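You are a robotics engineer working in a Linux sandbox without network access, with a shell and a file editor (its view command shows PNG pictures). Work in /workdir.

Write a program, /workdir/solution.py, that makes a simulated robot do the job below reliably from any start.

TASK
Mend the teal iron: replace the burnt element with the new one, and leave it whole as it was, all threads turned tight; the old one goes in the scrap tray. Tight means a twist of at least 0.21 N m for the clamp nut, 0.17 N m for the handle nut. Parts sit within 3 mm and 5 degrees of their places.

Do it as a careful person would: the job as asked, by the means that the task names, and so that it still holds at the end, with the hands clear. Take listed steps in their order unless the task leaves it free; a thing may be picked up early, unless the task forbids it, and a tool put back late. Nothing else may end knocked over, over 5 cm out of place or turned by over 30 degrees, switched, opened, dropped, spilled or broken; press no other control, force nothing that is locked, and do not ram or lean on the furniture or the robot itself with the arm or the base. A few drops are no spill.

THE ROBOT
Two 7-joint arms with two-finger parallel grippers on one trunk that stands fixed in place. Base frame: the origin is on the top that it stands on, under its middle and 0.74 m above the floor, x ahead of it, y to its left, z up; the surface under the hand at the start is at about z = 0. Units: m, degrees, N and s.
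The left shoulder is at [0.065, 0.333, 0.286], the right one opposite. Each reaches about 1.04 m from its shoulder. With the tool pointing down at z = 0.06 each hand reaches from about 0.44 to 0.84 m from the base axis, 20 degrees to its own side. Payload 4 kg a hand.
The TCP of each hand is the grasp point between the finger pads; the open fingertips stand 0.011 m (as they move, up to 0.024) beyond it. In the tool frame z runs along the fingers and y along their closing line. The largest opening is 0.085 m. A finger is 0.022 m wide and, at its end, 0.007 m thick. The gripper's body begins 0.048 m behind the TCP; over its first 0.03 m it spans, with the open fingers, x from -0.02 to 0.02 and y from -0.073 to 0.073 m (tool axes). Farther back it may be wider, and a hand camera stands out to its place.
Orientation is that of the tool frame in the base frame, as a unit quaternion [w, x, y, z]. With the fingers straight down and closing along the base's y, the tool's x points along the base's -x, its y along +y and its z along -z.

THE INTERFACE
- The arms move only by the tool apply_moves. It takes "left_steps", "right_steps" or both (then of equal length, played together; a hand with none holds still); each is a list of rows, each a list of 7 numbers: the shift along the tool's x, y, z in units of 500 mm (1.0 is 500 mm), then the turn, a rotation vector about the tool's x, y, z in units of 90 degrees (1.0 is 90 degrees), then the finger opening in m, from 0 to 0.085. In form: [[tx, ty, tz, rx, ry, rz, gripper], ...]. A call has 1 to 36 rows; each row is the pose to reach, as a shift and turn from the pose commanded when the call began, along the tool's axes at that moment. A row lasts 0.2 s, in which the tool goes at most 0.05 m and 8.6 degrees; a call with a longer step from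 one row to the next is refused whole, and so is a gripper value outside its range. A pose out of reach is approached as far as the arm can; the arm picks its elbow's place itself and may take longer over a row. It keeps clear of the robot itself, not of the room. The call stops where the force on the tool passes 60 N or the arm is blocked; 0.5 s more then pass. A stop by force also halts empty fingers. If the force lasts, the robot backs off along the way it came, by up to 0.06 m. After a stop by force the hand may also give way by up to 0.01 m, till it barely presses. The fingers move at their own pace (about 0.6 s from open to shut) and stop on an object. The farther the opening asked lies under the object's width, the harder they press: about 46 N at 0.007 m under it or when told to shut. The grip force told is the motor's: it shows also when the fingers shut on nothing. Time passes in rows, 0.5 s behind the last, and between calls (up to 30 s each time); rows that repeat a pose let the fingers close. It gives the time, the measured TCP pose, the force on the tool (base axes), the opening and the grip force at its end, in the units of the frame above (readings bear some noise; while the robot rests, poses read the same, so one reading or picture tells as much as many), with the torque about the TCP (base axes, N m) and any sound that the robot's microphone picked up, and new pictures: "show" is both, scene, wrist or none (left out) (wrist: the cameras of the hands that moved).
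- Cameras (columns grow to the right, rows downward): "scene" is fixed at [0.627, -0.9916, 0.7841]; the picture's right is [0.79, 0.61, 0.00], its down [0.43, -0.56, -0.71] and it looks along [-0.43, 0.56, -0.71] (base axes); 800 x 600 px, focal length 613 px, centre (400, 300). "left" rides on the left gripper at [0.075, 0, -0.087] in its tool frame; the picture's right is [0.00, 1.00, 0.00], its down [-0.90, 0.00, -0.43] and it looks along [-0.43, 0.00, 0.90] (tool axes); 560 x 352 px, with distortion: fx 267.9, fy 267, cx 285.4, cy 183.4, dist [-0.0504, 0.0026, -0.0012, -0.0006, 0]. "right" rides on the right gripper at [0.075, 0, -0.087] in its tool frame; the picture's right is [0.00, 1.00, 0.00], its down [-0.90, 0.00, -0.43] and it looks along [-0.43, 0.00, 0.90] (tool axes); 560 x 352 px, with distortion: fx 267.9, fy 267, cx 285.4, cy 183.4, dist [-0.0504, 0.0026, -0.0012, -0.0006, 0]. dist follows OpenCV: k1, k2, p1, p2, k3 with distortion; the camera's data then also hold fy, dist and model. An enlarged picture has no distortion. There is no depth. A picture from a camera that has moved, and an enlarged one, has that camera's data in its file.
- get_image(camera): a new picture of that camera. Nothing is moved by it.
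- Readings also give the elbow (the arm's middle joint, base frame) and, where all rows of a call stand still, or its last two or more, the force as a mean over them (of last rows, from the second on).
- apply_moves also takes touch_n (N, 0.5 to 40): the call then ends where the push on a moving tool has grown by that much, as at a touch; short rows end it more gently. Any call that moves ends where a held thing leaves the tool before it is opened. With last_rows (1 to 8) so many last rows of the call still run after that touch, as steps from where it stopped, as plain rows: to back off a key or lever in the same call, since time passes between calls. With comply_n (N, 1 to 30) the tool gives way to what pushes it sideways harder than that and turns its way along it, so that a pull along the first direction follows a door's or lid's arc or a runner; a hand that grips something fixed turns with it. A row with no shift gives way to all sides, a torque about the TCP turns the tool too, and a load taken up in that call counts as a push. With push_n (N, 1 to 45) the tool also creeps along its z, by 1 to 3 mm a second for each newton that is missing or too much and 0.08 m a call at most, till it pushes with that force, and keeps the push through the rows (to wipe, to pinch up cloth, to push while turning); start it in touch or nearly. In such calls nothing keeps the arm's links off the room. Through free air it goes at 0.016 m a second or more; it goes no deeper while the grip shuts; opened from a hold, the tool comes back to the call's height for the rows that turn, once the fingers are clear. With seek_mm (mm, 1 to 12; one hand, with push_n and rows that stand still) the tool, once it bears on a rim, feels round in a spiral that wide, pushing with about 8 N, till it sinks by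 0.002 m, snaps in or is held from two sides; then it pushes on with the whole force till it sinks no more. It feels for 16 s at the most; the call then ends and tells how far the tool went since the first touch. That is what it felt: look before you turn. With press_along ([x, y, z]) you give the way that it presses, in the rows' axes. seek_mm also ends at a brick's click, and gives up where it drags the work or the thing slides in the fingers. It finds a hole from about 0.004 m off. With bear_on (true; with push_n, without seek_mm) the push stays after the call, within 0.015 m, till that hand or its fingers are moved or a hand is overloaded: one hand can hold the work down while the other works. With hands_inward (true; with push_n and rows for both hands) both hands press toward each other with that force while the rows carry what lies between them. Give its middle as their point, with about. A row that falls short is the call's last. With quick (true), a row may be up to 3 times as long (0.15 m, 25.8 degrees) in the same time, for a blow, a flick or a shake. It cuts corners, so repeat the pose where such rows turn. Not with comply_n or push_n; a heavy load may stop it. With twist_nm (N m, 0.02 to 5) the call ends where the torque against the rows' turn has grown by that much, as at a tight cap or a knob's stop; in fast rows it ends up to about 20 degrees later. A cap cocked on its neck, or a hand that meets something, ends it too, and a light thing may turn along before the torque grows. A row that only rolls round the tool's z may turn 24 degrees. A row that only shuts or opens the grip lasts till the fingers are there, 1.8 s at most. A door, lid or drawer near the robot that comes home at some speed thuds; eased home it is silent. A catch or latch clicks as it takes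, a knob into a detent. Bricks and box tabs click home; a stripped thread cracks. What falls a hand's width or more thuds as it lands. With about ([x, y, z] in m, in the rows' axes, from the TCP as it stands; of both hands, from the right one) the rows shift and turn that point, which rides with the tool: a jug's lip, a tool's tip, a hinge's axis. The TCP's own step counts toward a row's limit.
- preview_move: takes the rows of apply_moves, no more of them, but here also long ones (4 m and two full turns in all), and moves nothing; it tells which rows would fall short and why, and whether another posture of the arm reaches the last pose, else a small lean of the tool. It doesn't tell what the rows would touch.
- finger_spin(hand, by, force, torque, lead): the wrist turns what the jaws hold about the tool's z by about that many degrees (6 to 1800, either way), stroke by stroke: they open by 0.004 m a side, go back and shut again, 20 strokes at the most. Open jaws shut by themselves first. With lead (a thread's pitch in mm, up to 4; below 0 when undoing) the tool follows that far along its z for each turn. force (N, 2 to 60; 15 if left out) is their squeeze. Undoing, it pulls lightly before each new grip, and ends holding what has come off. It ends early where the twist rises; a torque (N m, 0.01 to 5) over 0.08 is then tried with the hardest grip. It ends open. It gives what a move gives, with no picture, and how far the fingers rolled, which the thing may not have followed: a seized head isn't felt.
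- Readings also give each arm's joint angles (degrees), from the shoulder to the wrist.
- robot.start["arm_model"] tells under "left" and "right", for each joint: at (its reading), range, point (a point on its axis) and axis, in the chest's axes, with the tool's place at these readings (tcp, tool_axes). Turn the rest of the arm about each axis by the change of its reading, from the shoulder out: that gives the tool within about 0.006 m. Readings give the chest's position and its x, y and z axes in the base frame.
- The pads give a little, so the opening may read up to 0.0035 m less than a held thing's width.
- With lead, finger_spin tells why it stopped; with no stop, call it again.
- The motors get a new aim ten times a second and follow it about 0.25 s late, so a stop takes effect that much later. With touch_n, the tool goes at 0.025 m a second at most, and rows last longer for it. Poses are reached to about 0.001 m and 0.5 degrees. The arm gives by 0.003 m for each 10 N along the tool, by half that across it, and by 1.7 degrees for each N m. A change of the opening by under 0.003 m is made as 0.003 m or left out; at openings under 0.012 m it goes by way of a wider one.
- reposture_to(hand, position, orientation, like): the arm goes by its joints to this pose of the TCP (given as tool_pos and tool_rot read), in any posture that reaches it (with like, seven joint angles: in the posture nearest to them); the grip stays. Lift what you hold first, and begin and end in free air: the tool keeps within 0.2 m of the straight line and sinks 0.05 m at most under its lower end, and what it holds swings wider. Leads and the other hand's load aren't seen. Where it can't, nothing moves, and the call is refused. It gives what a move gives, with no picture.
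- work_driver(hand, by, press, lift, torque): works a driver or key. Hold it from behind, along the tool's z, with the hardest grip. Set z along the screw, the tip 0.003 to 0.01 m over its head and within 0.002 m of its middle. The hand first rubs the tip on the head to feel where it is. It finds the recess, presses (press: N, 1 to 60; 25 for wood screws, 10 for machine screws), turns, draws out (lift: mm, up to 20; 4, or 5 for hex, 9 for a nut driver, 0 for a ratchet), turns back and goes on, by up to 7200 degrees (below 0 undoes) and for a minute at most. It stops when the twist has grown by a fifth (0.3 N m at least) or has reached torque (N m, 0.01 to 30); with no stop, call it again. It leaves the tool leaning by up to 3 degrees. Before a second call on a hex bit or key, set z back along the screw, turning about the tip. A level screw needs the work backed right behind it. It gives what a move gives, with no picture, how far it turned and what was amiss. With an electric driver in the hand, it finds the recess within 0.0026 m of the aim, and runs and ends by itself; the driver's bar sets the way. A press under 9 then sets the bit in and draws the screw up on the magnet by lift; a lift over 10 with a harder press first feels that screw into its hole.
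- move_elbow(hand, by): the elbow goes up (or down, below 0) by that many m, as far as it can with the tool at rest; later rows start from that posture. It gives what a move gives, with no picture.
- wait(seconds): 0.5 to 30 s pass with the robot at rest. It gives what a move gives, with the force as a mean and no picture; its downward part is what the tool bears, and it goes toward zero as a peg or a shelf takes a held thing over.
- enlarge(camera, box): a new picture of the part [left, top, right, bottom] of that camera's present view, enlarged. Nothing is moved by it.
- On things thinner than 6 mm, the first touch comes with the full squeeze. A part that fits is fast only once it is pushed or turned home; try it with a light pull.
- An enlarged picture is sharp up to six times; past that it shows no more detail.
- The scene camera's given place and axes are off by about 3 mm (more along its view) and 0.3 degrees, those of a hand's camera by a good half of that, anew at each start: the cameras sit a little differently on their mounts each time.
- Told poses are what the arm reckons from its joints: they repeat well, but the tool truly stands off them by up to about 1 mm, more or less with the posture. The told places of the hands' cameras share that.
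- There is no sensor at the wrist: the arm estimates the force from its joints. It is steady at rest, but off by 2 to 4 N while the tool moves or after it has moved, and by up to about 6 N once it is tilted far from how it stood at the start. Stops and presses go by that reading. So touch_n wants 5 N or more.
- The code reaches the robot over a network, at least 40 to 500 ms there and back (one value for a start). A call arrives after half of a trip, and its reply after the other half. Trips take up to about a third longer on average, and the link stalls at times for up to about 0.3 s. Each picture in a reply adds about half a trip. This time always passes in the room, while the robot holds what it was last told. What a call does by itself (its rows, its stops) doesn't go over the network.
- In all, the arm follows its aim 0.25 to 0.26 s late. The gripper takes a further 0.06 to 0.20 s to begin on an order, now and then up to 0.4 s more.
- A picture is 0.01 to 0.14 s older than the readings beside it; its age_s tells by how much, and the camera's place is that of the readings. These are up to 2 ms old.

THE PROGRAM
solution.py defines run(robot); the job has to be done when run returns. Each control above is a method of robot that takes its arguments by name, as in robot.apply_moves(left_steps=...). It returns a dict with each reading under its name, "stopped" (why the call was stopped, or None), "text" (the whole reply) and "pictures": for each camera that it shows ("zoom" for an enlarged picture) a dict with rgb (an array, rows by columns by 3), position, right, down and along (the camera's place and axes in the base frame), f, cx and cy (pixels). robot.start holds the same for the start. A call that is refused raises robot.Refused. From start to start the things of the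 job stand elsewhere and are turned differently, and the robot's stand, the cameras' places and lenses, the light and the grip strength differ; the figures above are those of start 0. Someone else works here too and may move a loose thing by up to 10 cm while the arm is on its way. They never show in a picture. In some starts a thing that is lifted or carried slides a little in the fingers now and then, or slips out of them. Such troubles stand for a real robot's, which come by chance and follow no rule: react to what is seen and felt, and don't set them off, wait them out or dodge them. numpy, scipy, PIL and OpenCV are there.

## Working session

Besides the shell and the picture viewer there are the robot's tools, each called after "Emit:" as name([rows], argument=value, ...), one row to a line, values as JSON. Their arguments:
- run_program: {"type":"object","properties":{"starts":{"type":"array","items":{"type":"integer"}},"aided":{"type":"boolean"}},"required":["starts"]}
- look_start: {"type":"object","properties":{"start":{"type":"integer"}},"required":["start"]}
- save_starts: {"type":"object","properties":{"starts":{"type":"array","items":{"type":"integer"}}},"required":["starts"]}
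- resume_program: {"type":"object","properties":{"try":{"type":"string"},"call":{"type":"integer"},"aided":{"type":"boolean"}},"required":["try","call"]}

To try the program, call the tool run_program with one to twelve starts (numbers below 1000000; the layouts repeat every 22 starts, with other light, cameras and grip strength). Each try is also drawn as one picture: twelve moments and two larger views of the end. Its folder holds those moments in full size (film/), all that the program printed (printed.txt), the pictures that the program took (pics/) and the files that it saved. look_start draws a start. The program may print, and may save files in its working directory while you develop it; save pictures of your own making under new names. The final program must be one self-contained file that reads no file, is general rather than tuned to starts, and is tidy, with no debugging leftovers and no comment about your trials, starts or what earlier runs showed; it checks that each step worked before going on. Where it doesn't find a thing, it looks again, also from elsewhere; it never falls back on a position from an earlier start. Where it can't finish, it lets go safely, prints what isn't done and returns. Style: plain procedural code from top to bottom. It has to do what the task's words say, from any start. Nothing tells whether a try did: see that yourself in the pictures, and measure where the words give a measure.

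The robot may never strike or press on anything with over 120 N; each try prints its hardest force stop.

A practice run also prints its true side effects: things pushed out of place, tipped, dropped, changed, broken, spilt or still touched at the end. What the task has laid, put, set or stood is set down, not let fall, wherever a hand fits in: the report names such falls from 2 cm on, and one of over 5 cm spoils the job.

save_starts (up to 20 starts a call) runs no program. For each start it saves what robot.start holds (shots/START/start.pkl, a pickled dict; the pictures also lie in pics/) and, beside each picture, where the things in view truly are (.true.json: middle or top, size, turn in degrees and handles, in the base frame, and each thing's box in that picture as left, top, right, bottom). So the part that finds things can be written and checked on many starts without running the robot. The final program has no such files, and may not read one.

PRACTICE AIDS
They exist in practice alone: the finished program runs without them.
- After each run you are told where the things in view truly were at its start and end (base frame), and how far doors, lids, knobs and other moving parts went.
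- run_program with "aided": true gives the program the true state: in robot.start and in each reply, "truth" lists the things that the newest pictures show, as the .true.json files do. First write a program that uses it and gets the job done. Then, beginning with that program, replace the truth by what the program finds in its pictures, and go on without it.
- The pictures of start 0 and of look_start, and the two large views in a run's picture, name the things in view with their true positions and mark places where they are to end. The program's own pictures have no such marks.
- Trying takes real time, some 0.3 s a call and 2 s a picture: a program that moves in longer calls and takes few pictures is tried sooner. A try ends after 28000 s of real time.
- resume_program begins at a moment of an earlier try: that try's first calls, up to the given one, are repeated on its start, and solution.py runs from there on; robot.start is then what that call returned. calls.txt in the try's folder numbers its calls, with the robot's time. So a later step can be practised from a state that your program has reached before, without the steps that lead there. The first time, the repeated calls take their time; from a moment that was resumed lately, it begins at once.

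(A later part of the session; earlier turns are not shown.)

```bash
cd /workdir; cat src/d_move.py; cat src/f_job.py
```

```text
# ---------------------------------------------------------------- moving

def command(control, **arguments):
    """Call one of the robot's controls and keep its readings."""
    reply = getattr(NOW['robot'], control)(**arguments)
    NOW.update(reply)
    return reply


def tool(hand):
    T = np.eye(4)
    T[:3, :3], T[:3, 3] = Rotation.from_quat(np.roll(NOW[hand + '_tool_rot'], -1)).as_matrix(), NOW[hand + '_tool_pos']
    return T


def follow_hand(hand):
    PLACE[ARM[hand]['part']] = tool(hand) @ np.linalg.inv(ARM[hand]['hold'])


def play(hand, keys, opening=None, **options):
    """Send the poses as rows; tell whether the touch, twist or push that the options ask for ended them."""
    arm = ARM[hand]
    openings = np.broadcast_to(arm['opening'] if opening is None else opening, len(keys))
    for first in range(0, len(keys), 36):
        batch, before = np.array(keys[first:first + 36]), arm['told']
        T = np.linalg.inv(matrices(before)) @ matrices(batch)
        rows = np.c_[T[:, :3, 3] / 0.5, Rotation.from_matrix(T[:, :3, :3]).as_rotvec(degrees=True) / 90,
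                     openings[first:first + 36]]
        reply = command('apply_moves', **{hand + '_steps': rows.tolist()}, **options)
        short = 'out of reach' in reply['text']
        arm.update(told=batch[-1], opening=rows[-1, 6])
        if "row's line" in reply['text']:
            way, gone = batch[-1] - before, NOW[hand + '_tool_pos'] - before[:3]
            arm['told'] = before + way * (gone @ way[:3]) / (way[:3] @ way[:3] + 1e-12)
        elif reply['stopped'] or short or 'push_n' in options:
            arm['told'] = numbers(tool(hand), batch[len(batch) // 2])
        empty = NOW[hand + '_gripper_width'] < 0.008 or NOW[hand + '_grasp_force'] < 12
        if arm['hold'] is not None and (empty or '(%s hand): the held thing left' % hand in reply['text']):
            follow_hand(hand)
            arm['hold'] = None
            raise Dropped('the %s has slipped out of the fingers' % arm['part'])
        if 'left the tool' in reply['text'] and not options:
            return glide(hand, keys[-1:], opening=openings[-1])
        if short or reply['stopped'] and not options:
            raise Trouble('the %s hand was stopped: %s' % (hand, reply['stopped'] or 'out of reach'))
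        if reply['stopped']:
            return True
    return False


def glide(hand, keys, step=0.025, turn=7, opening=None, **options):
    return play(hand, divided(np.array([[ARM[hand]['told'], *keys]]), step, turn)[0, 1:], opening, **options)


def set_fingers(hand, opening):
    play(hand, [ARM[hand]['told']], opening)


def feel(hand, goal, step=0.02, force=6, near=0.):
    """Go toward a pose till the hand meets something, and give the way that is left.

    Farther off than near, a touch counts only if it is felt twice at the same place."""
    left = np.inf
    while glide(hand, [goal], step, touch_n=force):
        before, left = left, np.linalg.norm((goal - ARM[hand]['told'])[:3])
        if left < near or before - left < 0.0015:
            return left
    return 0.


def push(hand, force, **options):
    """Press straight down with that force."""
    down = matrices(ARM[hand]['told'])[2, :3] * -1
    play(hand, [ARM[hand]['told']] * 5, push_n=force, press_along=down.tolist(), **options)


def swing(hand, goal, halvings=2):
    """Go straight in the joints to a posture; a long way goes in halves."""
    start, T = joints(hand), forward(hand, goal[None])[0][0]
    try:
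        reply = command('reposture_to', hand=hand, position=T[:3, 3].tolist(), like=np.degrees(goal).tolist(),
                        orientation=np.roll(Rotation.from_matrix(T[:3, :3]).as_quat(), 1).tolist())
    except NOW['robot'].Refused as refusal:
        if not halvings:
            raise Trouble('the %s arm finds no way: %s' % (hand, refusal))
        swing(hand, (start + goal) / 2, halvings - 1)
        return swing(hand, goal, halvings - 1)
    ARM[hand]['told'] = numbers(tool(hand) if reply['stopped'] else T)
    if reply['stopped']:
        raise Trouble('the %s arm was stopped: %s' % (hand, reply['stopped']))


def rolled(hand, angle):
    """Turn the last joint alone, if the robot lets it; tell whether it did."""
    try:
        swing(hand, np.r_[joints(hand)[:6], angle], 0)
    except Trouble:
        return False
    return True


def travel(hand, posture):
    """Go to a posture through free air, planning anew wherever the arm has left the planned way."""
    far, way = OTHER[hand], [posture] if np.abs(joints(hand) - posture).max() > 0.03 else []
    for _ in range(20):
        if not way:
            return
        cloud = eased(hand, obstacles(hand, other=(joints(far), ARM[far]['opening'])))
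        if not joint_line_clear(hand, joints(hand), way[0], cloud):
            way = plan_travel(hand, posture, cloud)
        swing(hand, way.pop(0))
    raise Trouble('the %s arm does not get there' % hand)


def rest(hand):
    if np.abs(joints(hand) - ARM[hand]['rest']).max() > 0.2:
        travel(hand, ARM[hand]['rest'])


def begin(route, opening, alone=True):
    """Bring a hand to the first pose of its route, with the other one out of the way."""
    hand = route['hand']
    if alone:
        rest(OTHER[hand])
    travel(hand, route['posture'])
    ARM[hand]['told'] = numbers(matrices(ARM[hand]['told']), route['keys'][0])
    glide(hand, route['keys'][:1], opening=opening)

# ---------------------------------------------------------------- handling the parts

def come_clear(hand):
    """Take the empty hand straight up; one that leans far is drawn back first."""
    told = ARM[hand]['told']
    if told[2] < 0.165:
        if abs(told[4]) > 57:
            feel(hand, numbers(matrices(told) @ pose(z=-0.045), told))
        glide(hand, [hovering(ARM[hand]['told'])], 0.02)


def come_down(hand, goal):
    glide(hand, [raised(goal, ARM[hand]['told'][2] - goal[2])])
    if feel(hand, goal) > 0.001:
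        raise Trouble('the %s hand met something on its way down' % hand)


def check_grip(name, hand):
    widths = (GRIP[name][2], 0.016) if 'element' in name else (GRIP[name][2],)
    if min(abs(NOW[hand + '_gripper_width'] - width) for width in widths) > 0.004:
        raise Trouble('the fingers did not close on the %s' % name)


def grasp(name, hand):
    set_fingers(hand, 0)
    check_grip(name, hand)


def release(name, hand):
    follow_hand(hand)
    ARM[hand]['hold'] = None
    set_fingers(hand, GRIP[name][3])


def approach(name, route, alone=True):
    """Look at a part from above and come down round it; tell whether it still lay where the route begins."""
    hand, keys, before = route['hand'], route['keys'], PLACE[name]
    begin(route, GRIP[name][3], alone)
    seen = sighted(name, hand)
    if alone and not seen:
        locate(name)
    if apart(before, PLACE[name]) > 0.005 or not (seen or alone):
        return False
    if not seen:
        begin(route, GRIP[name][3])
    grip = numbers(PLACE[name] @ route['hold'], keys[1])
    keys[:3] += grip - keys[1]
    come_down(hand, grip)
    return True


def take(name, route):
    grasp(name, route['hand'])
    ARM[route['hand']].update(hold=route['hold'], part=name)


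def line_up(hand, goal):
    """Bring the held part to a pose exactly, as the arm falls a little short of what it is told."""
    for _ in range(4):
        follow_hand(hand)
        told, now = ARM[hand]['told'], PLACE[ARM[hand]['part']]
        if apart(now, goal) > 0.0003:
            glide(hand, [numbers(goal @ np.linalg.inv(now) @ matrices(told), told)] * 2, 0.01)


def lift(name, route):
    if feel(route['hand'], route['keys'][2], force=10) > 0.002:
        raise Stuck('the %s does not come up' % name)
    FITTED.discard(name)


def part_plate(route):
    """Take the plate off the burnt element, which clings to it unless the fingertips bear on it."""
    hand, keys = route['hand'], route['keys']
    feel(hand, raised(keys[1], -0.009), 0.002, 5, near=0.009)
    take('plate', route)
    lower = tool(hand)[2, 3] - keys[1][2]
    keys[:] = raised(keys, lower)
    ARM[hand]['hold'] = route['hold'] = pose(z=lower) @ route['hold']
    glide(hand, [raised(keys[1], 0.022)])
    follow_hand(hand)
    if element_clings(hand):
        lay_down('plate', hand, keys[1])
        raise Trouble('the burnt element clings to the plate')
    lift('plate', route)


def lay_down(name, hand, goal):
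    """Lower a part till it touches, and let go of it there."""
    if feel(hand, raised(goal, 0.012)) or not feel(hand, raised(goal, -0.008), 0.002, near=0.012):
        follow_hand(hand)
        AVOID.append(moved(PLACE[name], SKIN[name]))
        raise Trouble('the %s found no rest where it should' % name)
    release(name, hand)


def slide_on(name, hand):
    """Lower a part along the studs or the spindle till it is home, and let go of it there."""
    home = seat(name)
    if name in ROUND:
        home[:3, :3] = pose(yaw=numbers(PLACE[name])[3])[:3, :3]
    tips = SPINDLE_TOP if name in ('knob', 'clamp nut') else STUD_TOP
    line_up(hand, pose(z=tips + 0.006 - home[2, 3]) @ home)
    for seek in (2, 4, 0):
        follow_hand(hand)
        feel(hand, raised(ARM[hand]['told'], home[2, 3] - PLACE[name][2, 3] - 0.005), 0.003, near=0.008)
        follow_hand(hand)
        slid = PLACE[name][2, 3] - home[2, 3] > 0.003 and check_hold(hand)
        if PLACE[name][2, 3] - home[2, 3] < (0.0055 if name == 'knob' else 0.003):
            release(name, hand)
            PLACE[name] = home
            FITTED.add(name)
            SPOT.pop(name, None)
            return
        if slid or not seek:
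            break
        push(hand, 8, seek_mm=seek)
    raise Trouble('the %s does not go home' % name)


def press_knob(hand):
    """Press the knob home with the shut fingers."""
    told = ARM[hand]['told']
    top = pose(*PLACE['knob'][:2, 3], SEAT['knob'][2, 3] + SOLIDS['knob'][0][2], *told[3:])
    goal = numbers(top @ pose(0.011 * np.clip(-told[4] / 5, -1, 1), z=-finger_end(0)), told)
    glide(hand, [raised(told, 0.028), raised(goal, 0.012)])
    set_fingers(hand, 0)
    for _ in range(3):
        feel(hand, raised(goal, -0.004), 0.002, near=0.01)
        before = tool(hand)[2, 3]
        push(hand, 45)
        home = 'snap' in NOW['text'] or 0.0012 < before - tool(hand)[2, 3] < 0.005 or before < goal[2] + 0.0005
        glide(hand, [raised(goal, 0.012)])
        if home:
            return set_fingers(hand, GRIP['knob'][3])
    raise Trouble('the knob does not snap home')


def deliver(name, route):
    """Carry a lifted part to the end of its route and leave it there."""
    hand, keys, goal = route['hand'], route['keys'], route['goal']
    glide(hand, keys[3:5])
    slid = check_hold(hand)
    if in_tray(name, goal) and not tray_stays(hand):
        raise Trouble('the tray is not where it was')
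    if over_iron(name, goal):
        if slid:
            raise Trouble('the %s has slid in the fingers' % name)
        slide_on(name, hand)
        if name == 'knob':
            press_knob(hand)
        return come_clear(hand)
    down = numbers(goal @ ARM[hand]['hold'], keys[5]) if slid else keys[5]
    glide(hand, [raised(down, keys[4][2] - down[2])])
    lay_down(name, hand, down)
    PLACE[name] = goal
    come_clear(hand)
    things = [name, 'tray'] if in_tray(name, goal) else [name]
    for thing in [thing for thing in things if not sighted(thing, hand)]:
        locate(thing)


def set_down(hand):
    """Lay what a hand holds on a free spot, or back on the iron if it has not left the studs."""
    name = ARM[hand]['part']
    check_hold(hand)
    if name not in FITTED:
        spots, cost = free_spots(name)
        routes = (plan_carry(hand, name, [spots[k]], hold=ARM[hand]['hold']) for k in np.argsort(cost)[:400:8])
        route = next(filter(None, routes), None)
        if route and not feel(hand, route['keys'][2], force=10):
            glide(hand, route['keys'][3:5])
    follow_hand(hand)
    feel(hand, raised(ARM[hand]['told'], -0.01 - PLACE[name][2, 3]), 0.004)
    release(name, hand)


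def free_hands():
    """After trouble: lay down what is still held, and take both hands up."""
    for hand in HANDS * 2:
        try:
            if ARM[hand]['hold'] is not None:
                set_down(hand)
            elif ARM[hand]['opening'] == 0:
                set_fingers(hand, min(WIDE, NOW[hand + '_gripper_width'] + 0.012))
            come_clear(hand)
        except Trouble as trouble:
            print(trouble)


def recover(trouble):
    """Get ready for another go, unless this step has gone wrong too often."""
    NOW['troubles'] += 1
    if NOW['troubles'] > 12:
        raise trouble
    print('Trying again, as %s.' % trouble)
    free_hands()


def attempt(name, route):
    """One go at moving a part along its route; if that fails, find out where the part is."""
    hand = route['hand']
    try:
        if over_iron(name, route['goal']) or in_tray(name, route['goal']):
            begin(dict(route, posture=route['last'], keys=route['keys'][6:]), GRIP[name][3])
        if over_iron(name, route['goal']) and not sighted('sole', hand):
            raise Trouble('the studs are not where they were')
        if in_tray(name, route['goal']) and not tray_stays(hand):
            raise Trouble('the tray is not where it was')
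        if 'helper' in route:
            pull_knob(route)
        elif not approach(name, route):
            return
        elif name == 'plate' and at_home(name) and 'burnt element' in FITTED:
            part_plate(route)
        else:
            take(name, route)
            lift(name, route)
        deliver(name, route)
    except Trouble as trouble:
        recover(trouble)
        if in_tray(name, route['goal']):
            locate('tray')
        locate(name)
        if isinstance(trouble, Stuck) and name in PITCH:
            undo(name, 2)


def plan_route(name, target):
    """A route to the target or to a stop on the way; a part that has fallen over is stood up first."""
    if not upright(PLACE[name]):
        goals = righting_goals(name)
    elif target == 'bench':
        return persistently(plan_knob) if name == 'knob' and at_home(name) else persistently(plan_parking, name)
    else:
        goals = tray_goals() if target == 'tray' else [seat(name)]
    for spin in [0, 90, 45, 90] if name in ROUND and PLACE[name][2, 2] < -0.85 else [0]:
        PLACE[name] = PLACE[name] @ pose(yaw=spin)
        route = goals and (persistently(plan_move, name, goals) or persistently(plan_staging, name, goals))
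        if route:
            return route
    return None


def clear_way(name, target):
    """Lay another part elsewhere if it is what keeps this one from its target; tell whether there was one."""
    loose = [other for other in SEAT if other != name and other not in FITTED and not in_tray(other, PLACE[other])]
    for other in sorted(loose, key=lambda other: np.linalg.norm((PLACE[other] - PLACE[name])[:2, 3]))[:4]:
        T = PLACE.pop(other)
        route = plan_route(name, target)
        PLACE[other] = T
        if route:
            keep_free(name, route)
            SPOT.pop(other, None)
            route = persistently(plan_parking, other)
            if route:
                attempt(other, route)
                return True
    return False


def arrived(name, target):
    if target == 'bench':
        return name not in FITTED and upright(PLACE[name]) and PLACE[name][2, 3] < (0.05 if name == 'plate' else 0.003)
    return in_tray(name, PLACE[name]) if target == 'tray' else at_home(name)


def bring(name, target):
    """Bring a part to the bench, the tray or the iron, however many goes that takes."""
    for _ in range(15):
        if arrived(name, target):
            NOW['troubles'] = 0
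            return
        route = plan_route(name, target)
        if route:
            attempt(name, route)
        elif not clear_way(name, target):
            raise Trouble('the %s has no way to the %s' % (name, target))
    raise Trouble('the %s is not on the %s' % (name, target))


def pull_knob(route):
    """Pull the knob off its spindle while the other hand holds the iron down by its hood."""
    hand, helper = route['hand'], route['helper']
    far = helper['hand']
    begin(helper, helper['opening'])
    glide(far, helper['keys'][1:], 0.015)
    try:
        if not feel(far, raised(helper['keys'][1], -0.012), 0.002, near=0.012):
            raise Trouble('the %s hand did not find the hood' % far)
        push(far, 45, bear_on=True)
        if not approach('knob', route, alone=False):
            raise Trouble('the knob is not where it was')
        take('knob', route)
        for force in (36, 8):
            if not glide(hand, [raised(route['keys'][1], 0.035)], 0.002, touch_n=force):
                break
        lift('knob', route)
    finally:
        glide(far, helper['keys'][::-1], 0.015)
    rest(far)


# ---------------------------------------------------------------- threads

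def come_to_nut(name, way):
    """Plan the strokes for a nut, and grip it ready for the first."""
    strokes = persistently(plan_strokes, name, way)
    if not strokes:
        raise Trouble('no room to turn the %s' % name)
    hand = strokes['hand']
    begin(strokes, GRIP[name][3])
    if not sighted(name, hand):
        raise Trouble('the %s is not where it was' % name)
    come_down(hand, round_nut(name, strokes['spins'][:1], strokes['lean'])[0])
    grasp(name, hand)
    return strokes


def leave_nut(name, hand):
    set_fingers(hand, GRIP[name][3])
    come_clear(hand)


def regrip(name, strokes):
    """Let go of the nut, roll back to where the strokes begin, and grip it again."""
    hand, first = strokes['hand'], strokes['spins'][0]
    told = ARM[hand]['told']
    back = list(round_nut(name, np.linspace(told[3], first, int(abs(told[3] - first) / ROLL) + 2), strokes['lean']))
    play(hand, [told, *back, back[-1]], [GRIP[name][3]] * (len(back) + 1) + [0])
    check_grip(name, hand)


def stroke(name, strokes, press=0., **options):
    """Turn the gripped nut, following its thread; give the turns made and whether the twist ended them."""
    hand, (first, last) = strokes['hand'], strokes['spins'][[0, -1]]
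    spins = np.linspace(first, last, int(abs(last - first) / ROLL) + 2)
    height = PLACE[name][2, 3] - SEAT[name][2, 3]
    rise = np.clip(height + PITCH[name] * (spins - first) / 360, 0, (TURNS + 0.3) * PITCH[name]) - height
    keys = round_nut(name, spins, strokes['lean']) + np.outer(rise - press * (spins != first), [0, 0, 1, 0, 0, 0])
    stopped = play(hand, keys[1:], **options)
    at = int(np.argmin(np.abs(spins - ARM[hand]['told'][3])))
    PLACE[name] = pose(z=rise[at]) @ PLACE[name]
    regrip(name, strokes)
    return abs(spins[at] - first) / 360, stopped


def room_for_stroke(name, strokes):
    """Whether the arm, whose elbow wanders from stroke to stroke, can make one more."""
    hand = strokes['hand']
    path = round_nut(name, np.r_[strokes['spins'], strokes['spins'][-2::-1]], strokes['lean'])
    return (abs(joints(hand)[2]) < 1.2
            and first_clear(hand, [path], GRIP[name][3], obstacles(hand, [name]), joints(hand)) is not None)


def undo(name, turns):
    while turns > 0:
        try:
            strokes, room = come_to_nut(name, 1), True
            while turns > 0 and room:
                turns -= stroke(name, strokes)[0]
                room = room_for_stroke(name, strokes)
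            leave_nut(name, strokes['hand'])
        except Trouble as trouble:
            recover(trouble)


def tighten(name):
    """Run a nut down till three strokes in a row end at a twist well above the one asked for; tell whether it did."""
    turns, stops = 0, 0
    while stops < 3 and turns < 2 * TURNS:
        try:
            strokes, room = come_to_nut(name, -1), True
            while stops < 3 and turns < 2 * TURNS and room:
                twist = 0.3 if turns < TURNS + 2 else 0.25
                made, stopped = stroke(name, strokes, 0.0008 * (turns < 1.2), twist_nm=twist)
                turns, stops = turns + made, stops + 1 if stopped else 0
                room = room_for_stroke(name, strokes)
            leave_nut(name, strokes['hand'])
        except Trouble as trouble:
            recover(trouble)
    return stops >= 3 and turns > TURNS - 1.5


def unscrew(name):
    undo(name, TURNS + 1)
    bring(name, 'bench')


def screw_on(name):
    """Put a nut on and turn it tight; one that has not found its thread is taken off and put on anew."""
    for _ in range(3):
        bring(name, 'iron')
        if tighten(name):
            PLACE[name] = pose(*PLACE[name][:2, 3], SEAT[name][2, 3])
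            return
        unscrew(name)
    raise Trouble('the %s does not run down its thread' % name)


# ---------------------------------------------------------------- the job

def make_room():
    """Keep a spot for each part, and first lay the new element elsewhere if it would not get to the iron else."""
    for _ in range(3):
        if keep_spots():
            return
        kept = dict(SPOT)
        SPOT.clear()
        route = plan_staging('new element', [seat('new element')])
        SPOT.update(kept)
        if not route or apart(route['goal'], PLACE['new element']) < 0.02:
            return
        attempt('new element', route)


def run(robot):
    NOW.update(robot.start, robot=robot, jitter=0, backward=False, care=1, troubles=0)
    for hand in HANDS:
        mount = np.linalg.inv(tool(hand)) @ camera_pose(robot.start['pictures'][hand])
        ARM[hand] = dict(read_arm(robot.start, hand), told=numbers(tool(hand)), opening=WIDE, hold=None, part=None,
                         mount=mount, shift=np.zeros(3))
    parts = list(SEAT)[:7]
    left = ['take the %s off' % name for name in parts] + ['scrap the burnt element']
    left += ['fit the %s' % name for name in ['new element'] + parts[::-1]]
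    try:
        survey()
        make_room()
        for name in parts:
            if name in PITCH:
                unscrew(name)
            else:
                bring(name, 'bench')
            left.pop(0)
        bring('burnt element', 'tray')
        left.pop(0)
        for name in ['new element'] + parts[::-1]:
            if name in PITCH:
                screw_on(name)
            else:
                bring(name, 'iron')
            left.pop(0)
        for hand in HANDS:
            rest(hand)
        print('The iron is mended.')
    except (Trouble, robot.Refused) as trouble:
        print('Stopped, as %s. Not done: %s.' % (trouble, '; '.join(left)))
        free_hands()
```

```bash
cd /workdir; cat src/e_see.py
```

```text
# ---------------------------------------------------------------- seeing

def camera_pose(picture):
    T = np.eye(4)
    T[:3] = np.array([picture[key] for key in ('right', 'down', 'along', 'position')]).T
    return T


def pixels(view, points):
    local = moved(np.linalg.inv(view['pose']), points)
    return local[..., :2] / np.maximum(local[..., 2:], 0.01) * view['f'] + view['centre']


def view_through(picture, T):
    """A camera at T with the lens that took a picture."""
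    centre, size = np.array([picture['cx'], picture['cy']]), np.array(picture['rgb'].shape[1::-1])
    return dict(pose=T, f=picture['f'], centre=centre, size=size)


def snapshot(camera, points=None, margin=0.02):
    """An enlarged, and so undistorted, picture of the points, or of all that the camera sees."""
    first = NOW['robot'].start['pictures'][camera]
    view = view_through(first, tool(camera) @ ARM[camera]['mount'] if camera in HANDS else camera_pose(first))
    size = view['size']
    low, high = np.zeros(2), size
    if points is not None:
        seen = pixels(view, (points[:, None] + margin * np.r_[np.eye(3), -np.eye(3)]).reshape(-1, 3))
        low, high = np.clip(seen.min(0), 0, size), np.clip(seen.max(0), 0, size)
    half = size / 2 * max(((high - low) / size).max(), 1 / 6)
    middle = np.clip((low + high) / 2, half, size - half)
    box = np.r_[middle - half, middle + half].round().astype(int).tolist()
    picture = command('enlarge', camera=camera, box=box)['pictures']['zoom']
    T = camera_pose(picture)
    if camera in HANDS:
        T[:3, 3] += tool(camera)[:3, :3] @ ARM[camera]['shift']
    return dict(view_through(picture, T), camera=camera, rgb=picture['rgb'], screens=screens())


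def screens():
    """What may hide an edge from a camera: the hands and the parts, each with its pose, prisms and margin."""
    found = [(name, T, LOOKS[name][0], 0.0008) for name, T in PLACE.items() if name in SEAT or name == 'sole']
    for hand in HANDS:
        prisms = [(slab(a[0], b[0], (b[1] - a[1]) / 2, v=(a[1] + b[1]) / 2)[::10], a[2], b[2])
                  for a, b in hand_boxes(NOW[hand + '_gripper_width'])[:7]]
        found.append((hand, tool(hand), prisms, 0.0005))
    return found


def rim(outline, z, step=0.0025):
    """An edge round an outline, as rows of a point and the edge's direction there."""
    points, directions = spaced(outline, step)
    return np.c_[at_height(points, z), at_height(directions, 0)]


def hole(radius, u, z, v=0.):
    return rim(disc(radius, u, v), z, 0.0012)


def line(a, b, step=0.0025):
    way = np.subtract(b, a)
    points = np.linspace(a, b, int(np.linalg.norm(way) / step) + 3)[1:-1]
    return np.c_[points, np.tile(way / np.linalg.norm(way), (len(points), 1))]


def walls(outline):
    """The outward normals of an outline's sides, and the corners at which they begin."""
    sides = np.roll(outline, -1, 0) - outline
    real = np.linalg.norm(sides, axis=1) > 1e-6
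    return sides[real, ::-1] * [1, -1] / np.linalg.norm(sides[real], axis=1)[:, None], outline[real]


def shaded(eye, points, prisms, margin):
    """Which points lie behind any of the prisms, grown by the margin, as seen from the eye."""
    behind = np.zeros(len(points), bool)
    for outline, bottom, top in prisms:
        normals, starts = walls(outline)
        levels = np.r_[(normals * starts).sum(1), -bottom, top] + margin
        normals = np.r_[at_height(normals, 0), [[0, 0, -1], [0, 0, 1]]]
        a, b = normals @ eye - levels, points @ normals.T - levels
        crossing = a / (a - b + 1e-12)
        enters = np.where(a > 0, np.where(b < 0, crossing, 2), 0).max(1)
        behind |= enters < np.where((a <= 0) & (b > 0), crossing, 1).min(1)
    return behind


def edges(name, eye):
    """The edges of a thing that an eye sees, all in the thing's own frame."""
    prisms, marks = LOOKS[name]
    found = list(marks)
    for outline, bottom, top in prisms:
        normals, starts = walls(outline)
        facing = ((eye[:2] - starts) * normals).sum(1) > 0
        found += [line([*corner, bottom], [*corner, top]) for corner in starts[facing != np.roll(facing, 1)]]
    found = np.concatenate(found)
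    return found[~shaded(eye, found[:, :3], prisms, -0.0002)]


def edges_in(view, name, T):
    """The edges of a thing at T that are in the picture and behind nothing else."""
    eye = view['pose'][None, :3, 3]
    found = edges(name, moved(np.linalg.inv(T), eye)[0])
    points = moved(T, found[:, :3])
    at = pixels(view, points)
    shown = ((at > 3) & (at < view['size'] - 4)).all(1)
    for other, frame, prisms, margin in view['screens']:
        if other != name and (name in SKIN or other in HANDS):
            back = np.linalg.inv(frame)
            shown[shown] = ~shaded(moved(back, eye)[0], moved(back, points[shown]), prisms, margin)
    return found[shown]


def slopes(view, blur):
    """For each pixel, how strong an edge passes there and its doubled angle's cosine and sine times that."""
    blur = 2 ** (round(2 * np.log2(np.clip(blur, 0.7, 8))) / 2)
    if blur not in view:
        image = cv2.GaussianBlur(np.sqrt(view['rgb'].astype(np.float32) / 255 + 0.02), (0, 0), blur)
        x, y = (cv2.Sobel(image, -1, *way) * (blur * 0.31) for way in ((1, 0), (0, 1)))
        view[blur] = np.stack([x * x + y * y, x * x - y * y, 2 * x * y], -1).mean(2)
    return view[blur]


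def drawn(view, found, T):
    """Where edges show in a picture for each pose T, and their normals there."""
    at = pixels(view, moved(T, found[:, :3]))
    along = pixels(view, moved(T, found[:, :3] + 0.001 * found[:, 3:])) - at
    return at, along[..., ::-1] * [1, -1] / (np.linalg.norm(along, axis=-1, keepdims=True) + 1e-9)


def across(field, at, normal):
    """The strength of the picture's edges at those pixels, and how much of it lies across the normals."""
    at = at.astype(np.float32).reshape(-1, *at.shape[-2:])
    total, cosine, sine = np.moveaxis(cv2.remap(field, at, None, cv2.INTER_LINEAR), -1, 0)
    return total, cosine * (normal[..., 0] ** 2 - normal[..., 1] ** 2) + sine * 2 * normal[..., 0] * normal[..., 1]


def pixel_size(view, T):
    return np.linalg.norm(T[:3, 3] - view['pose'][:3, 3]) / view['f']


def support(view, found, T, blur):
    """For each pose T, the sum of how well the picture bears out each edge point: 1 at best, 0 by chance."""
    field = slopes(view, blur / pixel_size(view, T[len(T) // 2]))
    sums = []
    for some in np.array_split(T, len(T) // 2000 + 1):
        total, agreeing = across(field, *drawn(view, found, some))
        sums.append((agreeing / (total + FAINT ** 2)).sum(1))
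    return np.concatenate(sums)


def refine(views, name, T, spread, reach, frame=None):
    """Draw a thing's pose onto the edges that lie within reach; spread tells how freely, along the frame's axes."""
    frame = pose(*T[:3, 3]) if frame is None else frame
    back, change = np.linalg.inv(frame) @ T, np.zeros(6)
    for reach in np.geomspace(reach, 0.0005, 7):
        poses = frame @ matrices((change + 0.01 * np.eye(7, 6, -1)) * spread) @ back
        rows, wants = [np.eye(6)], [-change]
        for view in views:
            found = edges_in(view, name, poses[0])
            if len(found):
                size = pixel_size(view, poses[0])
                at, normal = drawn(view, found, poses)
                width = max(reach / size, 1.5)
                offsets = np.linspace(-1.5 * width, 1.5 * width, 41)
                field = slopes(view, max(width / 4, 0.00015 / size))
                agreeing = across(field, at[0] + offsets[:, None, None] * normal[0], normal[0])[1]
                strength = np.sqrt(np.maximum(agreeing, 0))
                peak = (strength >= np.roll(strength, 1, 0)) & (strength >= np.roll(strength, -1, 0))
                worth = (peak * strength / (strength + FAINT) * np.exp(-(offsets[:, None] / width) ** 2))[1:-1]
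                weight = worth.max(0) * size / max(0.0005, size)
                rows.append(weight[:, None] * ((at[1:] - at[0]) * normal[0]).sum(2).T / 0.01)
                wants.append(weight * offsets[1:-1][worth.argmax(0)])
        change += np.linalg.lstsq(np.concatenate(rows), np.concatenate(wants), rcond=None)[0]
    return frame @ matrices(change * spread) @ back


def merit(views, name, T):
    """How well the pictures bear out a thing at T; the less of it they show, the less that can be."""
    found = [edges_in(view, name, T) for view in views]
    total = sum(support(view, some, T[None], 0.0003)[0] for view, some in zip(views, found) if len(some))
    return total / (sum(map(len, found)) + sum(map(len, LOOKS[name][1])) / 20)


def looks(prisms, *marks):
    """A thing's prisms and its edges: their rims, and the marks."""
    return prisms, [rim(outline, z) for outline, bottom, top in prisms for z in (bottom, top)] + list(marks)


def stacked(*names):
    """The looks of parts as they sit on the iron."""
    prisms, marks = [], []
    for name in names:
        shift = SEAT[name][:3, 3] if name in SEAT else np.zeros(3)
        prisms += [(outline + shift[:2], bottom + shift[2], top + shift[2]) for outline, bottom, top in LOOKS[name][0]]
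        marks += [mark + np.r_[shift, 0, 0, 0] for mark in LOOKS[name][1]]
    return prisms, marks


# How freely a fit moves a thing that lies on the level, hangs level, lies askew or has slid in the fingers.
LEVEL = np.array([0.003, 0.003, 0, 2, 0, 0])
HANGING = np.array([0.003, 0.003, 0.002, 2, 0, 0])
ASKEW = np.array([0.005, 0.005, 0.005, 5, 5, 5])
SLID = np.array([0.002, 0.001, 0.002, 1, 2, 0.5])
FAINT = 0.025       # the contrast at which an edge counts half
BAR = slab(-0.074, 0.074, 0.0144, 0.0125)
NUT_LOOKS = looks([(disc(0.01195), 0.004, 0.014), (disc(0.0073), 0, 0.003)], hole(0.0037, 0, 0.014), hole(0.003, 0, 0))
ELEMENT_LOOKS = looks(ELEMENT, hole(0.0038, -STUD, 0.003), hole(0.0038, STUD, 0.003), hole(0.00485, 0, 0.003),
                      hole(0.0028, -0.0765, 0.023, 0.01), hole(0.0028, -0.0765, 0.023, -0.01))
LOOKS = {
    'rear nut': NUT_LOOKS, 'front nut': NUT_LOOKS, 'burnt element': ELEMENT_LOOKS, 'new element': ELEMENT_LOOKS,
    'handle': ([(BAR, 0.04, 0.0572)] + [(disc(0.0128, u), 0.004, 0.04) for u in (-STUD, STUD)]
               + [(disc(0.0158, u), 0, 0.003) for u in (-STUD, STUD)],
               [rim(BAR, 0.04), rim(BAR, 0.0572)] + [hole(0.00445, u, z) for u in (-STUD, STUD) for z in (0, 0.058)]
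               + [rim(disc(0.0158, u), 0.0005, 0.0018) for u in (-STUD, STUD)]),
    'knob': looks([(disc(0.0177), 0, 0.014)], hole(0.0035, 0, 0)),
    'hood': ([(SOLIDS['hood'][0][0], 0, 0.002), (boat(-0.088, 0.104, 0.05), 0.002, 0.028), SOLIDS['hood'][1]],
             [rim(SOLIDS['hood'][0][0], 0.001, 0.005), *(rim(SOLIDS['hood'][1][0], z) for z in (0.046, 0.034)),
              hole(0.0043, -STUD, 0.046), hole(0.0043, STUD, 0.046), hole(0.0054, 0, 0.046)]),
    'clamp nut': looks([(disc(0.01347), 0.005, 0.013), (disc(0.0088), 0, 0.003)],
                       hole(0.0049, 0, 0.013), hole(0.004, 0, 0)),
    'plate': looks(SOLIDS['plate'], hole(0.0041, -STUD, 0.011), hole(0.0041, STUD, 0.011), hole(0.0051, 0, 0.011)),
    'sole': ([SOLIDS['sole'][0], (disc(0.0025), 0.016, SPINDLE_TOP), *SOLIDS['sole'][2:]],
             [rim(boat(-0.0935, 0.1152, 0.0557), 0.016), rim(disc(0.0018), SPINDLE_TOP, 0.0007),
              rim(disc(0.00185, -STUD), STUD_TOP, 0.0005), rim(disc(0.00185, STUD), STUD_TOP, 0.0005)]),
    'jig': looks([(slab(-0.1215, 0.13, 0.08), 0, 0.008)]),
    'tray': looks([(slab(-0.107, 0.107, 0.057, 0.012), 0, 0.022)]),
    'leaflet': ([], [line(a, b, 0.006) for a, b in zip(LEAFLET, np.roll(LEAFLET, 1, 0))]),
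}
LOOKS['nuts'] = stacked('rear nut', 'front nut')
LOOKS['iron'] = stacked('jig', 'hood', 'handle', 'rear nut', 'front nut')


def on_end(name, T):
    """Whether a part is round and stands on one end, so that it looks the same however it is turned."""
    return name in ROUND and abs(T[2, 2]) > 0.85


def around(name, T, reach, turn, step):
    """A grid of a thing's poses, shifted and turned from T in the level."""
    spans = (reach, step), (0 if on_end(name, T) else turn, step * (4000 if name in ROUND else 800))
    shifts, yaws = (np.arange(-(span // by), span // by + 1) * by for span, by in spans)
    poses = np.tile(matrices(np.outer(yaws, [0, 0, 0, 1, 0, 0])) @ T, (len(shifts), len(shifts), 1, 1, 1))
    poses[..., :3, 3] = T[:3, 3] + np.stack(np.meshgrid(shifts, shifts, [0]), -1)
    return poses.reshape(-1, 4, 4)


def likeliest(view, found, poses, blur, count, gap=0.):
    """A few of the poses, all well apart, that a picture bears out best; the worst are sifted out on few edges."""
    at = pixels(view, poses[:, :3, 3])
    poses = poses[((at > -0.2 * view['size']) & (at < 1.2 * view['size'])).all(1)]
    for points, kept in ((24, 6000), (150, 400)):
        if len(poses) and len(found):
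            poses = poses[np.argsort(-support(view, found[::len(found) // points + 1], poses, blur))[:kept]]
    best = []
    for T in poses:
        if len(best) < count and all(apart(T, other) > max(4 * blur, gap) for other in best):
            best.append(T)
    return best


def best_fit(views, name, poses):
    return max(((merit(views, name, T), T) for T in poses), key=lambda fit: fit[0], default=(0, None))


def fitted(view, name, T, reach=0.006, turn=4, spread=LEVEL):
    """The pose near T that fits a picture best, and how well."""
    step = max(reach / 6, 0.0005)
    starts = likeliest(view, edges_in(view, name, T), around(name, T, reach, turn, step), step / 2, 2)
    spread = spread * [1, 1, 1, 0 if on_end(name, T) else 4 if name in ROUND else 1, 1, 1]
    return best_fit([view], name, [refine([view], name, start, spread, 2 * step) for start in starts] or [T])


def fitted_in_air(view, name, T, height, reach, turn, spread):
    """The same for a thing that may also be higher or lower by about that height."""
    poses = [fitted(view, name, pose(z=z) @ T, reach, turn, spread)[1] for z in (-height, 0, height)]
    return best_fit([view], name, poses)


def fitted_in_hand(view, name, T):
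    """The same for a held part, which may have slid along the pads or swung between them."""
    level = fitted_in_air(view, name, T, 0.002, 0.003, 1, HANGING)
    frame, slides = tool(view['camera']), np.arange(-0.012, 0.0121, 0.001)
    grid = np.stack(np.meshgrid(slides, [0], slides, [0], np.arange(-12, 13, 1.5), [0]), -1).reshape(-1, 6)
    starts = likeliest(view, edges_in(view, name, T), frame @ matrices(grid) @ np.linalg.inv(frame) @ T, 0.0006, 3)
    slid = best_fit([view], name, [refine([view], name, start, SLID, 0.002, frame) for start in starts])
    return slid if slid[0] > level[0] + 0.08 else level


def landed(name, poses):
    """A round part's poses, raised onto whatever lies under them, but for the parts that are too narrow to rest on."""
    heights, free = np.zeros(len(poses)), np.ones(len(poses), bool)
    for other in {*SEAT, 'sole', 'jig'} - {name}:
        if other in TUMBLING:
            free &= cKDTree(moved(PLACE[other], SKIN[other])[:, :2]).query(poses[:, :2, 3])[0] > 0.009
            continue
        local = moved(np.linalg.inv(PLACE[other]), poses[:, :3, 3])[:, :2]
        for outline, _, top in LOOKS[other][0]:
            normals, starts = walls(outline)
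            under = (local @ normals.T < (normals * starts).sum(1)).all(1)
            heights[under] = np.maximum(heights[under], PLACE[other][2, 3] + top)
    poses[:, 2, 3] += heights
    return poses[free]


def searched(view, name, T, reach, turn=180):
    """Some poses within reach of T, and lying as it does, at which a picture may show a thing."""
    found = edges(name, moved(np.linalg.inv(T), T[None, :3, 3] + [0, 0, 2])[0])
    if name in ROUND:
        return likeliest(view, found, landed(name, around(name, T, reach, 0, 0.003)), 0.0015, 10, 0.015)
    return likeliest(view, found, around(name, T, reach, turn, 0.005), 0.0025, 4)


def teal_mask(view):
    red, green, blue = np.moveaxis(cv2.GaussianBlur(view['rgb'].astype(np.float32), (0, 0), 1), -1, 0)
    return ((green > 1.25 * red + 4) & (blue > 0.6 * green) & (blue < 1.2 * green)).astype(np.uint8)


def iron_in(view):
    """The pose of the whole iron on its jig that a picture bears out best, and how well."""
    spots = np.stack(np.meshgrid(np.arange(-0.3, 0.95, 0.008), np.arange(-0.95, 0.95, 0.008), [0]), -1)[:, :, 0]
    bar, teal, scored = at_height([[u, 0] for u in np.linspace(-0.04, 0.04, 5)], 0.113), teal_mask(view), []
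    for yaw in range(0, 360, 8):
        seen = (pixels(view, spots + point).astype(np.float32) for point in moved(pose(yaw=yaw), bar))
        some = spots[sum(cv2.remap(teal, at, None, cv2.INTER_NEAREST) for at in seen) >= 4]
        for cell in np.unique(some // 0.2, axis=0):
            poses = matrices([[*spot, yaw, 0, 0] for spot in some[(some // 0.2 == cell).all(1)]])
            found = edges('iron', moved(np.linalg.inv(poses[0]), view['pose'][None, :3, 3])[0])[::4]
            scores = support(view, found, poses, 0.003) / len(found)
            scored.append((scores.max(), poses[scores.argmax()]))
    starts = [T for _, T in sorted(scored, key=lambda fit: -fit[0])[:6]]
    return best_fit([view], 'iron', [refine([view], 'iron', T, LEVEL * 4, 0.008) for T in starts])


# ---------------------------------------------------------------- finding the things

def note(name, T):
    """Keep a thing's pose; the parts on the iron go along with its sole."""
    for part in FITTED if name == 'sole' else ():
        PLACE[part] = T @ np.linalg.inv(PLACE['sole']) @ PLACE[part]
    PLACE[name] = T


def close_up(hand, name, T):
    return snapshot(hand, moved(T, SKIN[name]))


def sighted(name, hand):
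    """Look at a thing where it should be; tell whether it is there, and note just how it lies.

    A part that sits on both studs is placed best by them."""
    if name not in ROUND and at_home(name):
        PLACE[name] = seat(name)
        name = 'sole'
    view = close_up(hand, name, PLACE[name])
    score, T = fitted(view, name, PLACE[name], *((0.003, 1.5) if name == 'sole' else ()))
    if score < (0.2 if name == 'sole' else 0.36):
        return False
    note(name, T)
    return True


def check_hold(hand):
    """Look at how a part hangs in the fingers; tell whether it has slid there."""
    follow_hand(hand)
    name = ARM[hand]['part']
    if name in ROUND:
        return False
    before = PLACE[name]
    score, T = fitted_in_hand(close_up(hand, name, before), name, before)
    if score > 0.36:
        PLACE[name], ARM[hand]['hold'] = T, np.linalg.inv(T) @ tool(hand)
    return score <= 0.36 or apart(before, T) > 0.0045


def tray_stays(hand):
    """Whether the tray stands where it did, unless what the hand holds hides it."""
    before = PLACE['tray']
    if len(edges_in(close_up(hand, 'tray', before), 'tray', before)) < 80:
        return True
    return sighted('tray', hand) and apart(before, PLACE['tray']) < 0.005


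def element_clings(hand):
    """Whether the burnt element has come up with the plate."""
    name, rise = 'burnt element', PLACE['plate'][2, 3] - SEAT['plate'][2, 3]
    view = close_up(hand, name, PLACE[name])
    lying, lifted = (fitted(view, name, pose(z=z) @ PLACE[name], 0.003, 1, HANGING)[0] for z in (0, rise))
    return lifted > lying


def lookouts(point):
    """Points of the bench, first the one given, and a wide picture of each from above."""
    others = moved(PLACE['jig'], at_height([[0.16, 0], [-0.16, 0], [0, 0.14], [0.2, 0.2], [-0.2, 0.2], [0, -0.1]], 0))
    others = sorted(others, key=lambda other: np.linalg.norm(other - point))
    for count, spot in enumerate([point] * 3 + others):
        routes = (plan_view(hand, spot, far, 120 * count) for far in (0.4, 0.34, 0.48) for hand in by_reach(spot))
        route = next(filter(None, routes), None)
        if route:
            begin(route, WIDE)
            yield spot, snapshot(route['hand'])


def resting(name, spot, thorough):
    """The ways in which a thing may lie at a spot: on the bench, or else up on something."""
    yaw = numbers(PLACE[name])[3]
    if name not in SEAT:
        return [pose(*spot[:2], 0, yaw)]
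    rolls = (0, 90, 180) if name == 'handle' else (0,)
    heights = (0, 0.02, 0.046, 0.075) if thorough and name not in ROUND else (0,)
    return [pose(*spot[:2], z, yaw) @ lying(name, roll) for roll in rolls for z in heights]


def tipped(view, name, T):
    """Poses that a picture shows much as it does T, but with the thing tipped one way or another."""
    pivot = pose(z=SKIN[name][:, 2].max() - 0.009)
    ray = (view['pose'] - T @ pivot)[:3, 3]
    rolls = range(0, 360, 20) if name == 'handle' else (0, 12, -12, 25, -25)
    for pitch, roll in itertools.product((0, 8, -8), rolls):
        U = T @ pivot @ pose(roll=-numbers(T)[5]) @ pose(pitch=pitch, roll=roll) @ np.linalg.inv(pivot)
        sunk = moved(T, SKIN[name])[:, 2].min() - moved(U, SKIN[name])[:, 2].min()
        yield pose(*ray * sunk / ray[2]) @ U


def rolled_over(view, name, T):
    """The fits of a round part near T: upright, upside down and, if it is low down, on its side in every direction."""
    half, floor = pose(z=SOLIDS[name][0][2] / 2), moved(T, SKIN[name])[:, 2].min()
    ways = [(0, 0), (0, 180)] + [(yaw, 90) for yaw in range(0, 360, 30) if floor < 0.012]
    poses = [pose(z=floor, yaw=yaw + numbers(T)[3]) @ lying(name, roll) for yaw, roll in ways]
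    return [fitted(view, name, pose(*(T @ half - U @ half)[:2, 3]) @ U, 0.009, 16) for U in poses]


def settled(view, name, T):
    """The pose near T that fits a picture best, and how well: a level one, unless the thing clearly lies askew."""
    if name in ROUND:
        return max(rolled_over(view, name, T), key=lambda fit: fit[0])
    level = fitted(view, name, T)
    if name not in SEAT:
        return level
    askew = [fitted(view, name, U, 0.012, 2, ASKEW) for U in tipped(view, name, level[1])]
    fits = [level] + [(score - 0.06, U) for score, U in askew if apart(U, level[1]) > 0.005]
    return max(fits, key=lambda fit: fit[0])


def examine(name):
    """Look at a loose round part from three sides, to be sure which way round it lies."""
    T = PLACE[name]
    views = (close_up(view['camera'], name, T) for _, view in itertools.islice(lookouts(T[:3, 3]), 3))
    ways = list(zip(*[rolled_over(view, name, T) for view in views]))
    scores = [np.mean([score for score, _ in fits]) for fits in ways]
    scores[1] *= 1.07       # a bottom has all the edges of a top and more, so one that fits about as well is one
    PLACE[name] = max(ways[np.argmax(scores)], key=lambda fit: fit[0])[1]


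def sightings(name, spot, view, thorough):
    """The best fits of a thing round a spot that a wide picture shows, each made in a close-up."""
    rough = [T for way in resting(name, spot, thorough) for T in searched(view, name, way, 0.16)]
    fits = [fitted(view, name, pose(z=TRAY_FLOOR * (name in SEAT and in_tray(name, T))) @ T) for T in rough]
    for _, T in sorted(fits, key=lambda fit: -fit[0])[:3 if name in ROUND else 2]:
        yield settled(close_up(view['camera'], name, T), name, T)
    if name in SEAT and np.linalg.norm((spot - PLACE['sole'][:3, 3])[:2]) < 0.1:
        score, T = fitted(close_up(view['camera'], name, seat(name)), name, seat(name), 0.003, 1.5, HANGING)
        yield score + 0.12, T


def locate(name):
    """Search the bench for a thing; the longer that takes, the poorer a fit will do."""
    score, T = 0, None
    for count, (spot, view) in enumerate(lookouts(PLACE[name][:3, 3] * [1, 1, 0])):
        score, T = max([(score, T), *sightings(name, spot, view, count > 0)], key=lambda fit: fit[0])
        if score > 0.54 - 0.025 * count:
            break
    if score < 0.36:
        raise Trouble('the %s is nowhere to be seen' % name)
    note(name, T @ pose(yaw=180 * (name == 'handle' and T[:3, 0] @ PLACE[name][:3, 0] < 0)))
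    if name in SEAT:
        (FITTED.add if over_iron(name, PLACE[name]) else FITTED.discard)(name)
    if name in ROUND and name not in FITTED:
        examine(name)


def find_iron():
    """Look for the iron with every camera, and then as each wrist rolls round."""
    rolling = itertools.product(HANDS, (-2.4, -0.8, 0.8, 2.4))
    for camera, roll in [('scene', None), ('left', None), ('right', None), *rolling]:
        if roll:
            rolled(camera, roll)
        score, T = iron_in(snapshot(camera))
        if score > 0.41:
            return T
    raise Trouble('the iron is nowhere to be seen')


def find_leaflet():
    """Look for the leaflet that stands between the iron and the wall."""
    guess, views, starts = PLACE['jig'] @ pose(0, 0.3), [], []
    from_hands = (view for _, view in lookouts((guess @ pose(0, -0.1, 0.12))[:3, 3]))
    for view in itertools.chain([snapshot('scene')], from_hands):
        views.append(view)
        starts += searched(view, 'leaflet', guess, 0.16, 24)
        score, T = best_fit(views, 'leaflet', [refine(views, 'leaflet', T, LEVEL * 4, 0.008) for T in starts])
        if score > 0.5 - 0.04 * len(views):
            return T
    raise Trouble('the leaflet is nowhere to be seen')


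def calibrate(hand):
    """Find how far a hand's camera sits from where it is told, by looking at the nuts as the wrist rolls."""
    top = PLACE['sole'] @ pose(z=STUD_TOP)
    options = [[numbers(top @ pose(0, 0, 0, yaw, lean, 180) @ pose(z=-0.09))]
               for lean in range(0, 55, 9) for yaw in range(0, 360, 20)]
    for _ in range(6):
        found = first_clear(hand, options, WIDE, obstacles(hand))
        if not found:
            break
        begin(dict(hand=hand, posture=found[1], keys=options[found[0]]), WIDE)
        note('sole', fitted(snapshot(hand), 'iron', PLACE['sole'], 0.03)[1])
        options, posture, sights = options[found[0] + 3:], joints(hand), []
        for roll in np.linspace(-2.5, 2.5, 6) * (1 if posture[6] < 0 else -1):
            q = np.r_[posture[:6], roll]
            if joint_line_clear(hand, joints(hand), q, obstacles(hand)) and rolled(hand, roll):
                view = snapshot(hand, moved(PLACE['sole'], at_height([[-STUD, 0], [STUD, 0]], STUD_TOP)), 0.03)
                score, T = fitted_in_air(view, 'nuts', PLACE['sole'], 0.004, 0.012, 2, HANGING * 2)
                if score > 0.4:
                    sights.append((tool(hand)[:3, :3], T))
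        if len(sights) > 2:
            terms = np.concatenate([np.c_[-turn, np.eye(3, 2)] for turn, _ in sights])
            seen = np.concatenate([T[:3, 3] for _, T in sights])
            answer = np.linalg.lstsq(terms, seen, rcond=None)[0]
            if np.abs(terms @ answer - seen).max() < 0.002:
                ARM[hand]['shift'] += answer[:3]
                note('sole', pose(*answer[3:], 0, np.mean([numbers(T, numbers(top))[3] for _, T in sights])))
                return
    raise Trouble('the %s camera gets no clear sight of the nuts' % hand)


def survey():
    """Find the iron and all that stands round it."""
    PLACE['sole'] = PLACE['jig'] = PLACE['kits'] = PLACE['backdrop'] = find_iron()
    for name in list(SEAT)[:-1]:
        PLACE[name] = PLACE['sole'] @ SEAT[name]
        FITTED.add(name)
    for hand in HANDS:
        ARM[hand]['rest'] = rest_posture(hand)
    for hand in HANDS:
        rest(hand)
    PLACE['leaflet'] = find_leaflet()
    for hand in by_reach(PLACE['sole'][:3, 3])[::-1]:
        calibrate(hand)
    PLACE['jig'] = PLACE['kits'] = PLACE['backdrop'] = PLACE['sole']
    for name, along in (('tray', -0.2), ('new element', 0.2)):
        PLACE[name] = PLACE['jig'] @ pose(along)
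        locate(name)
```

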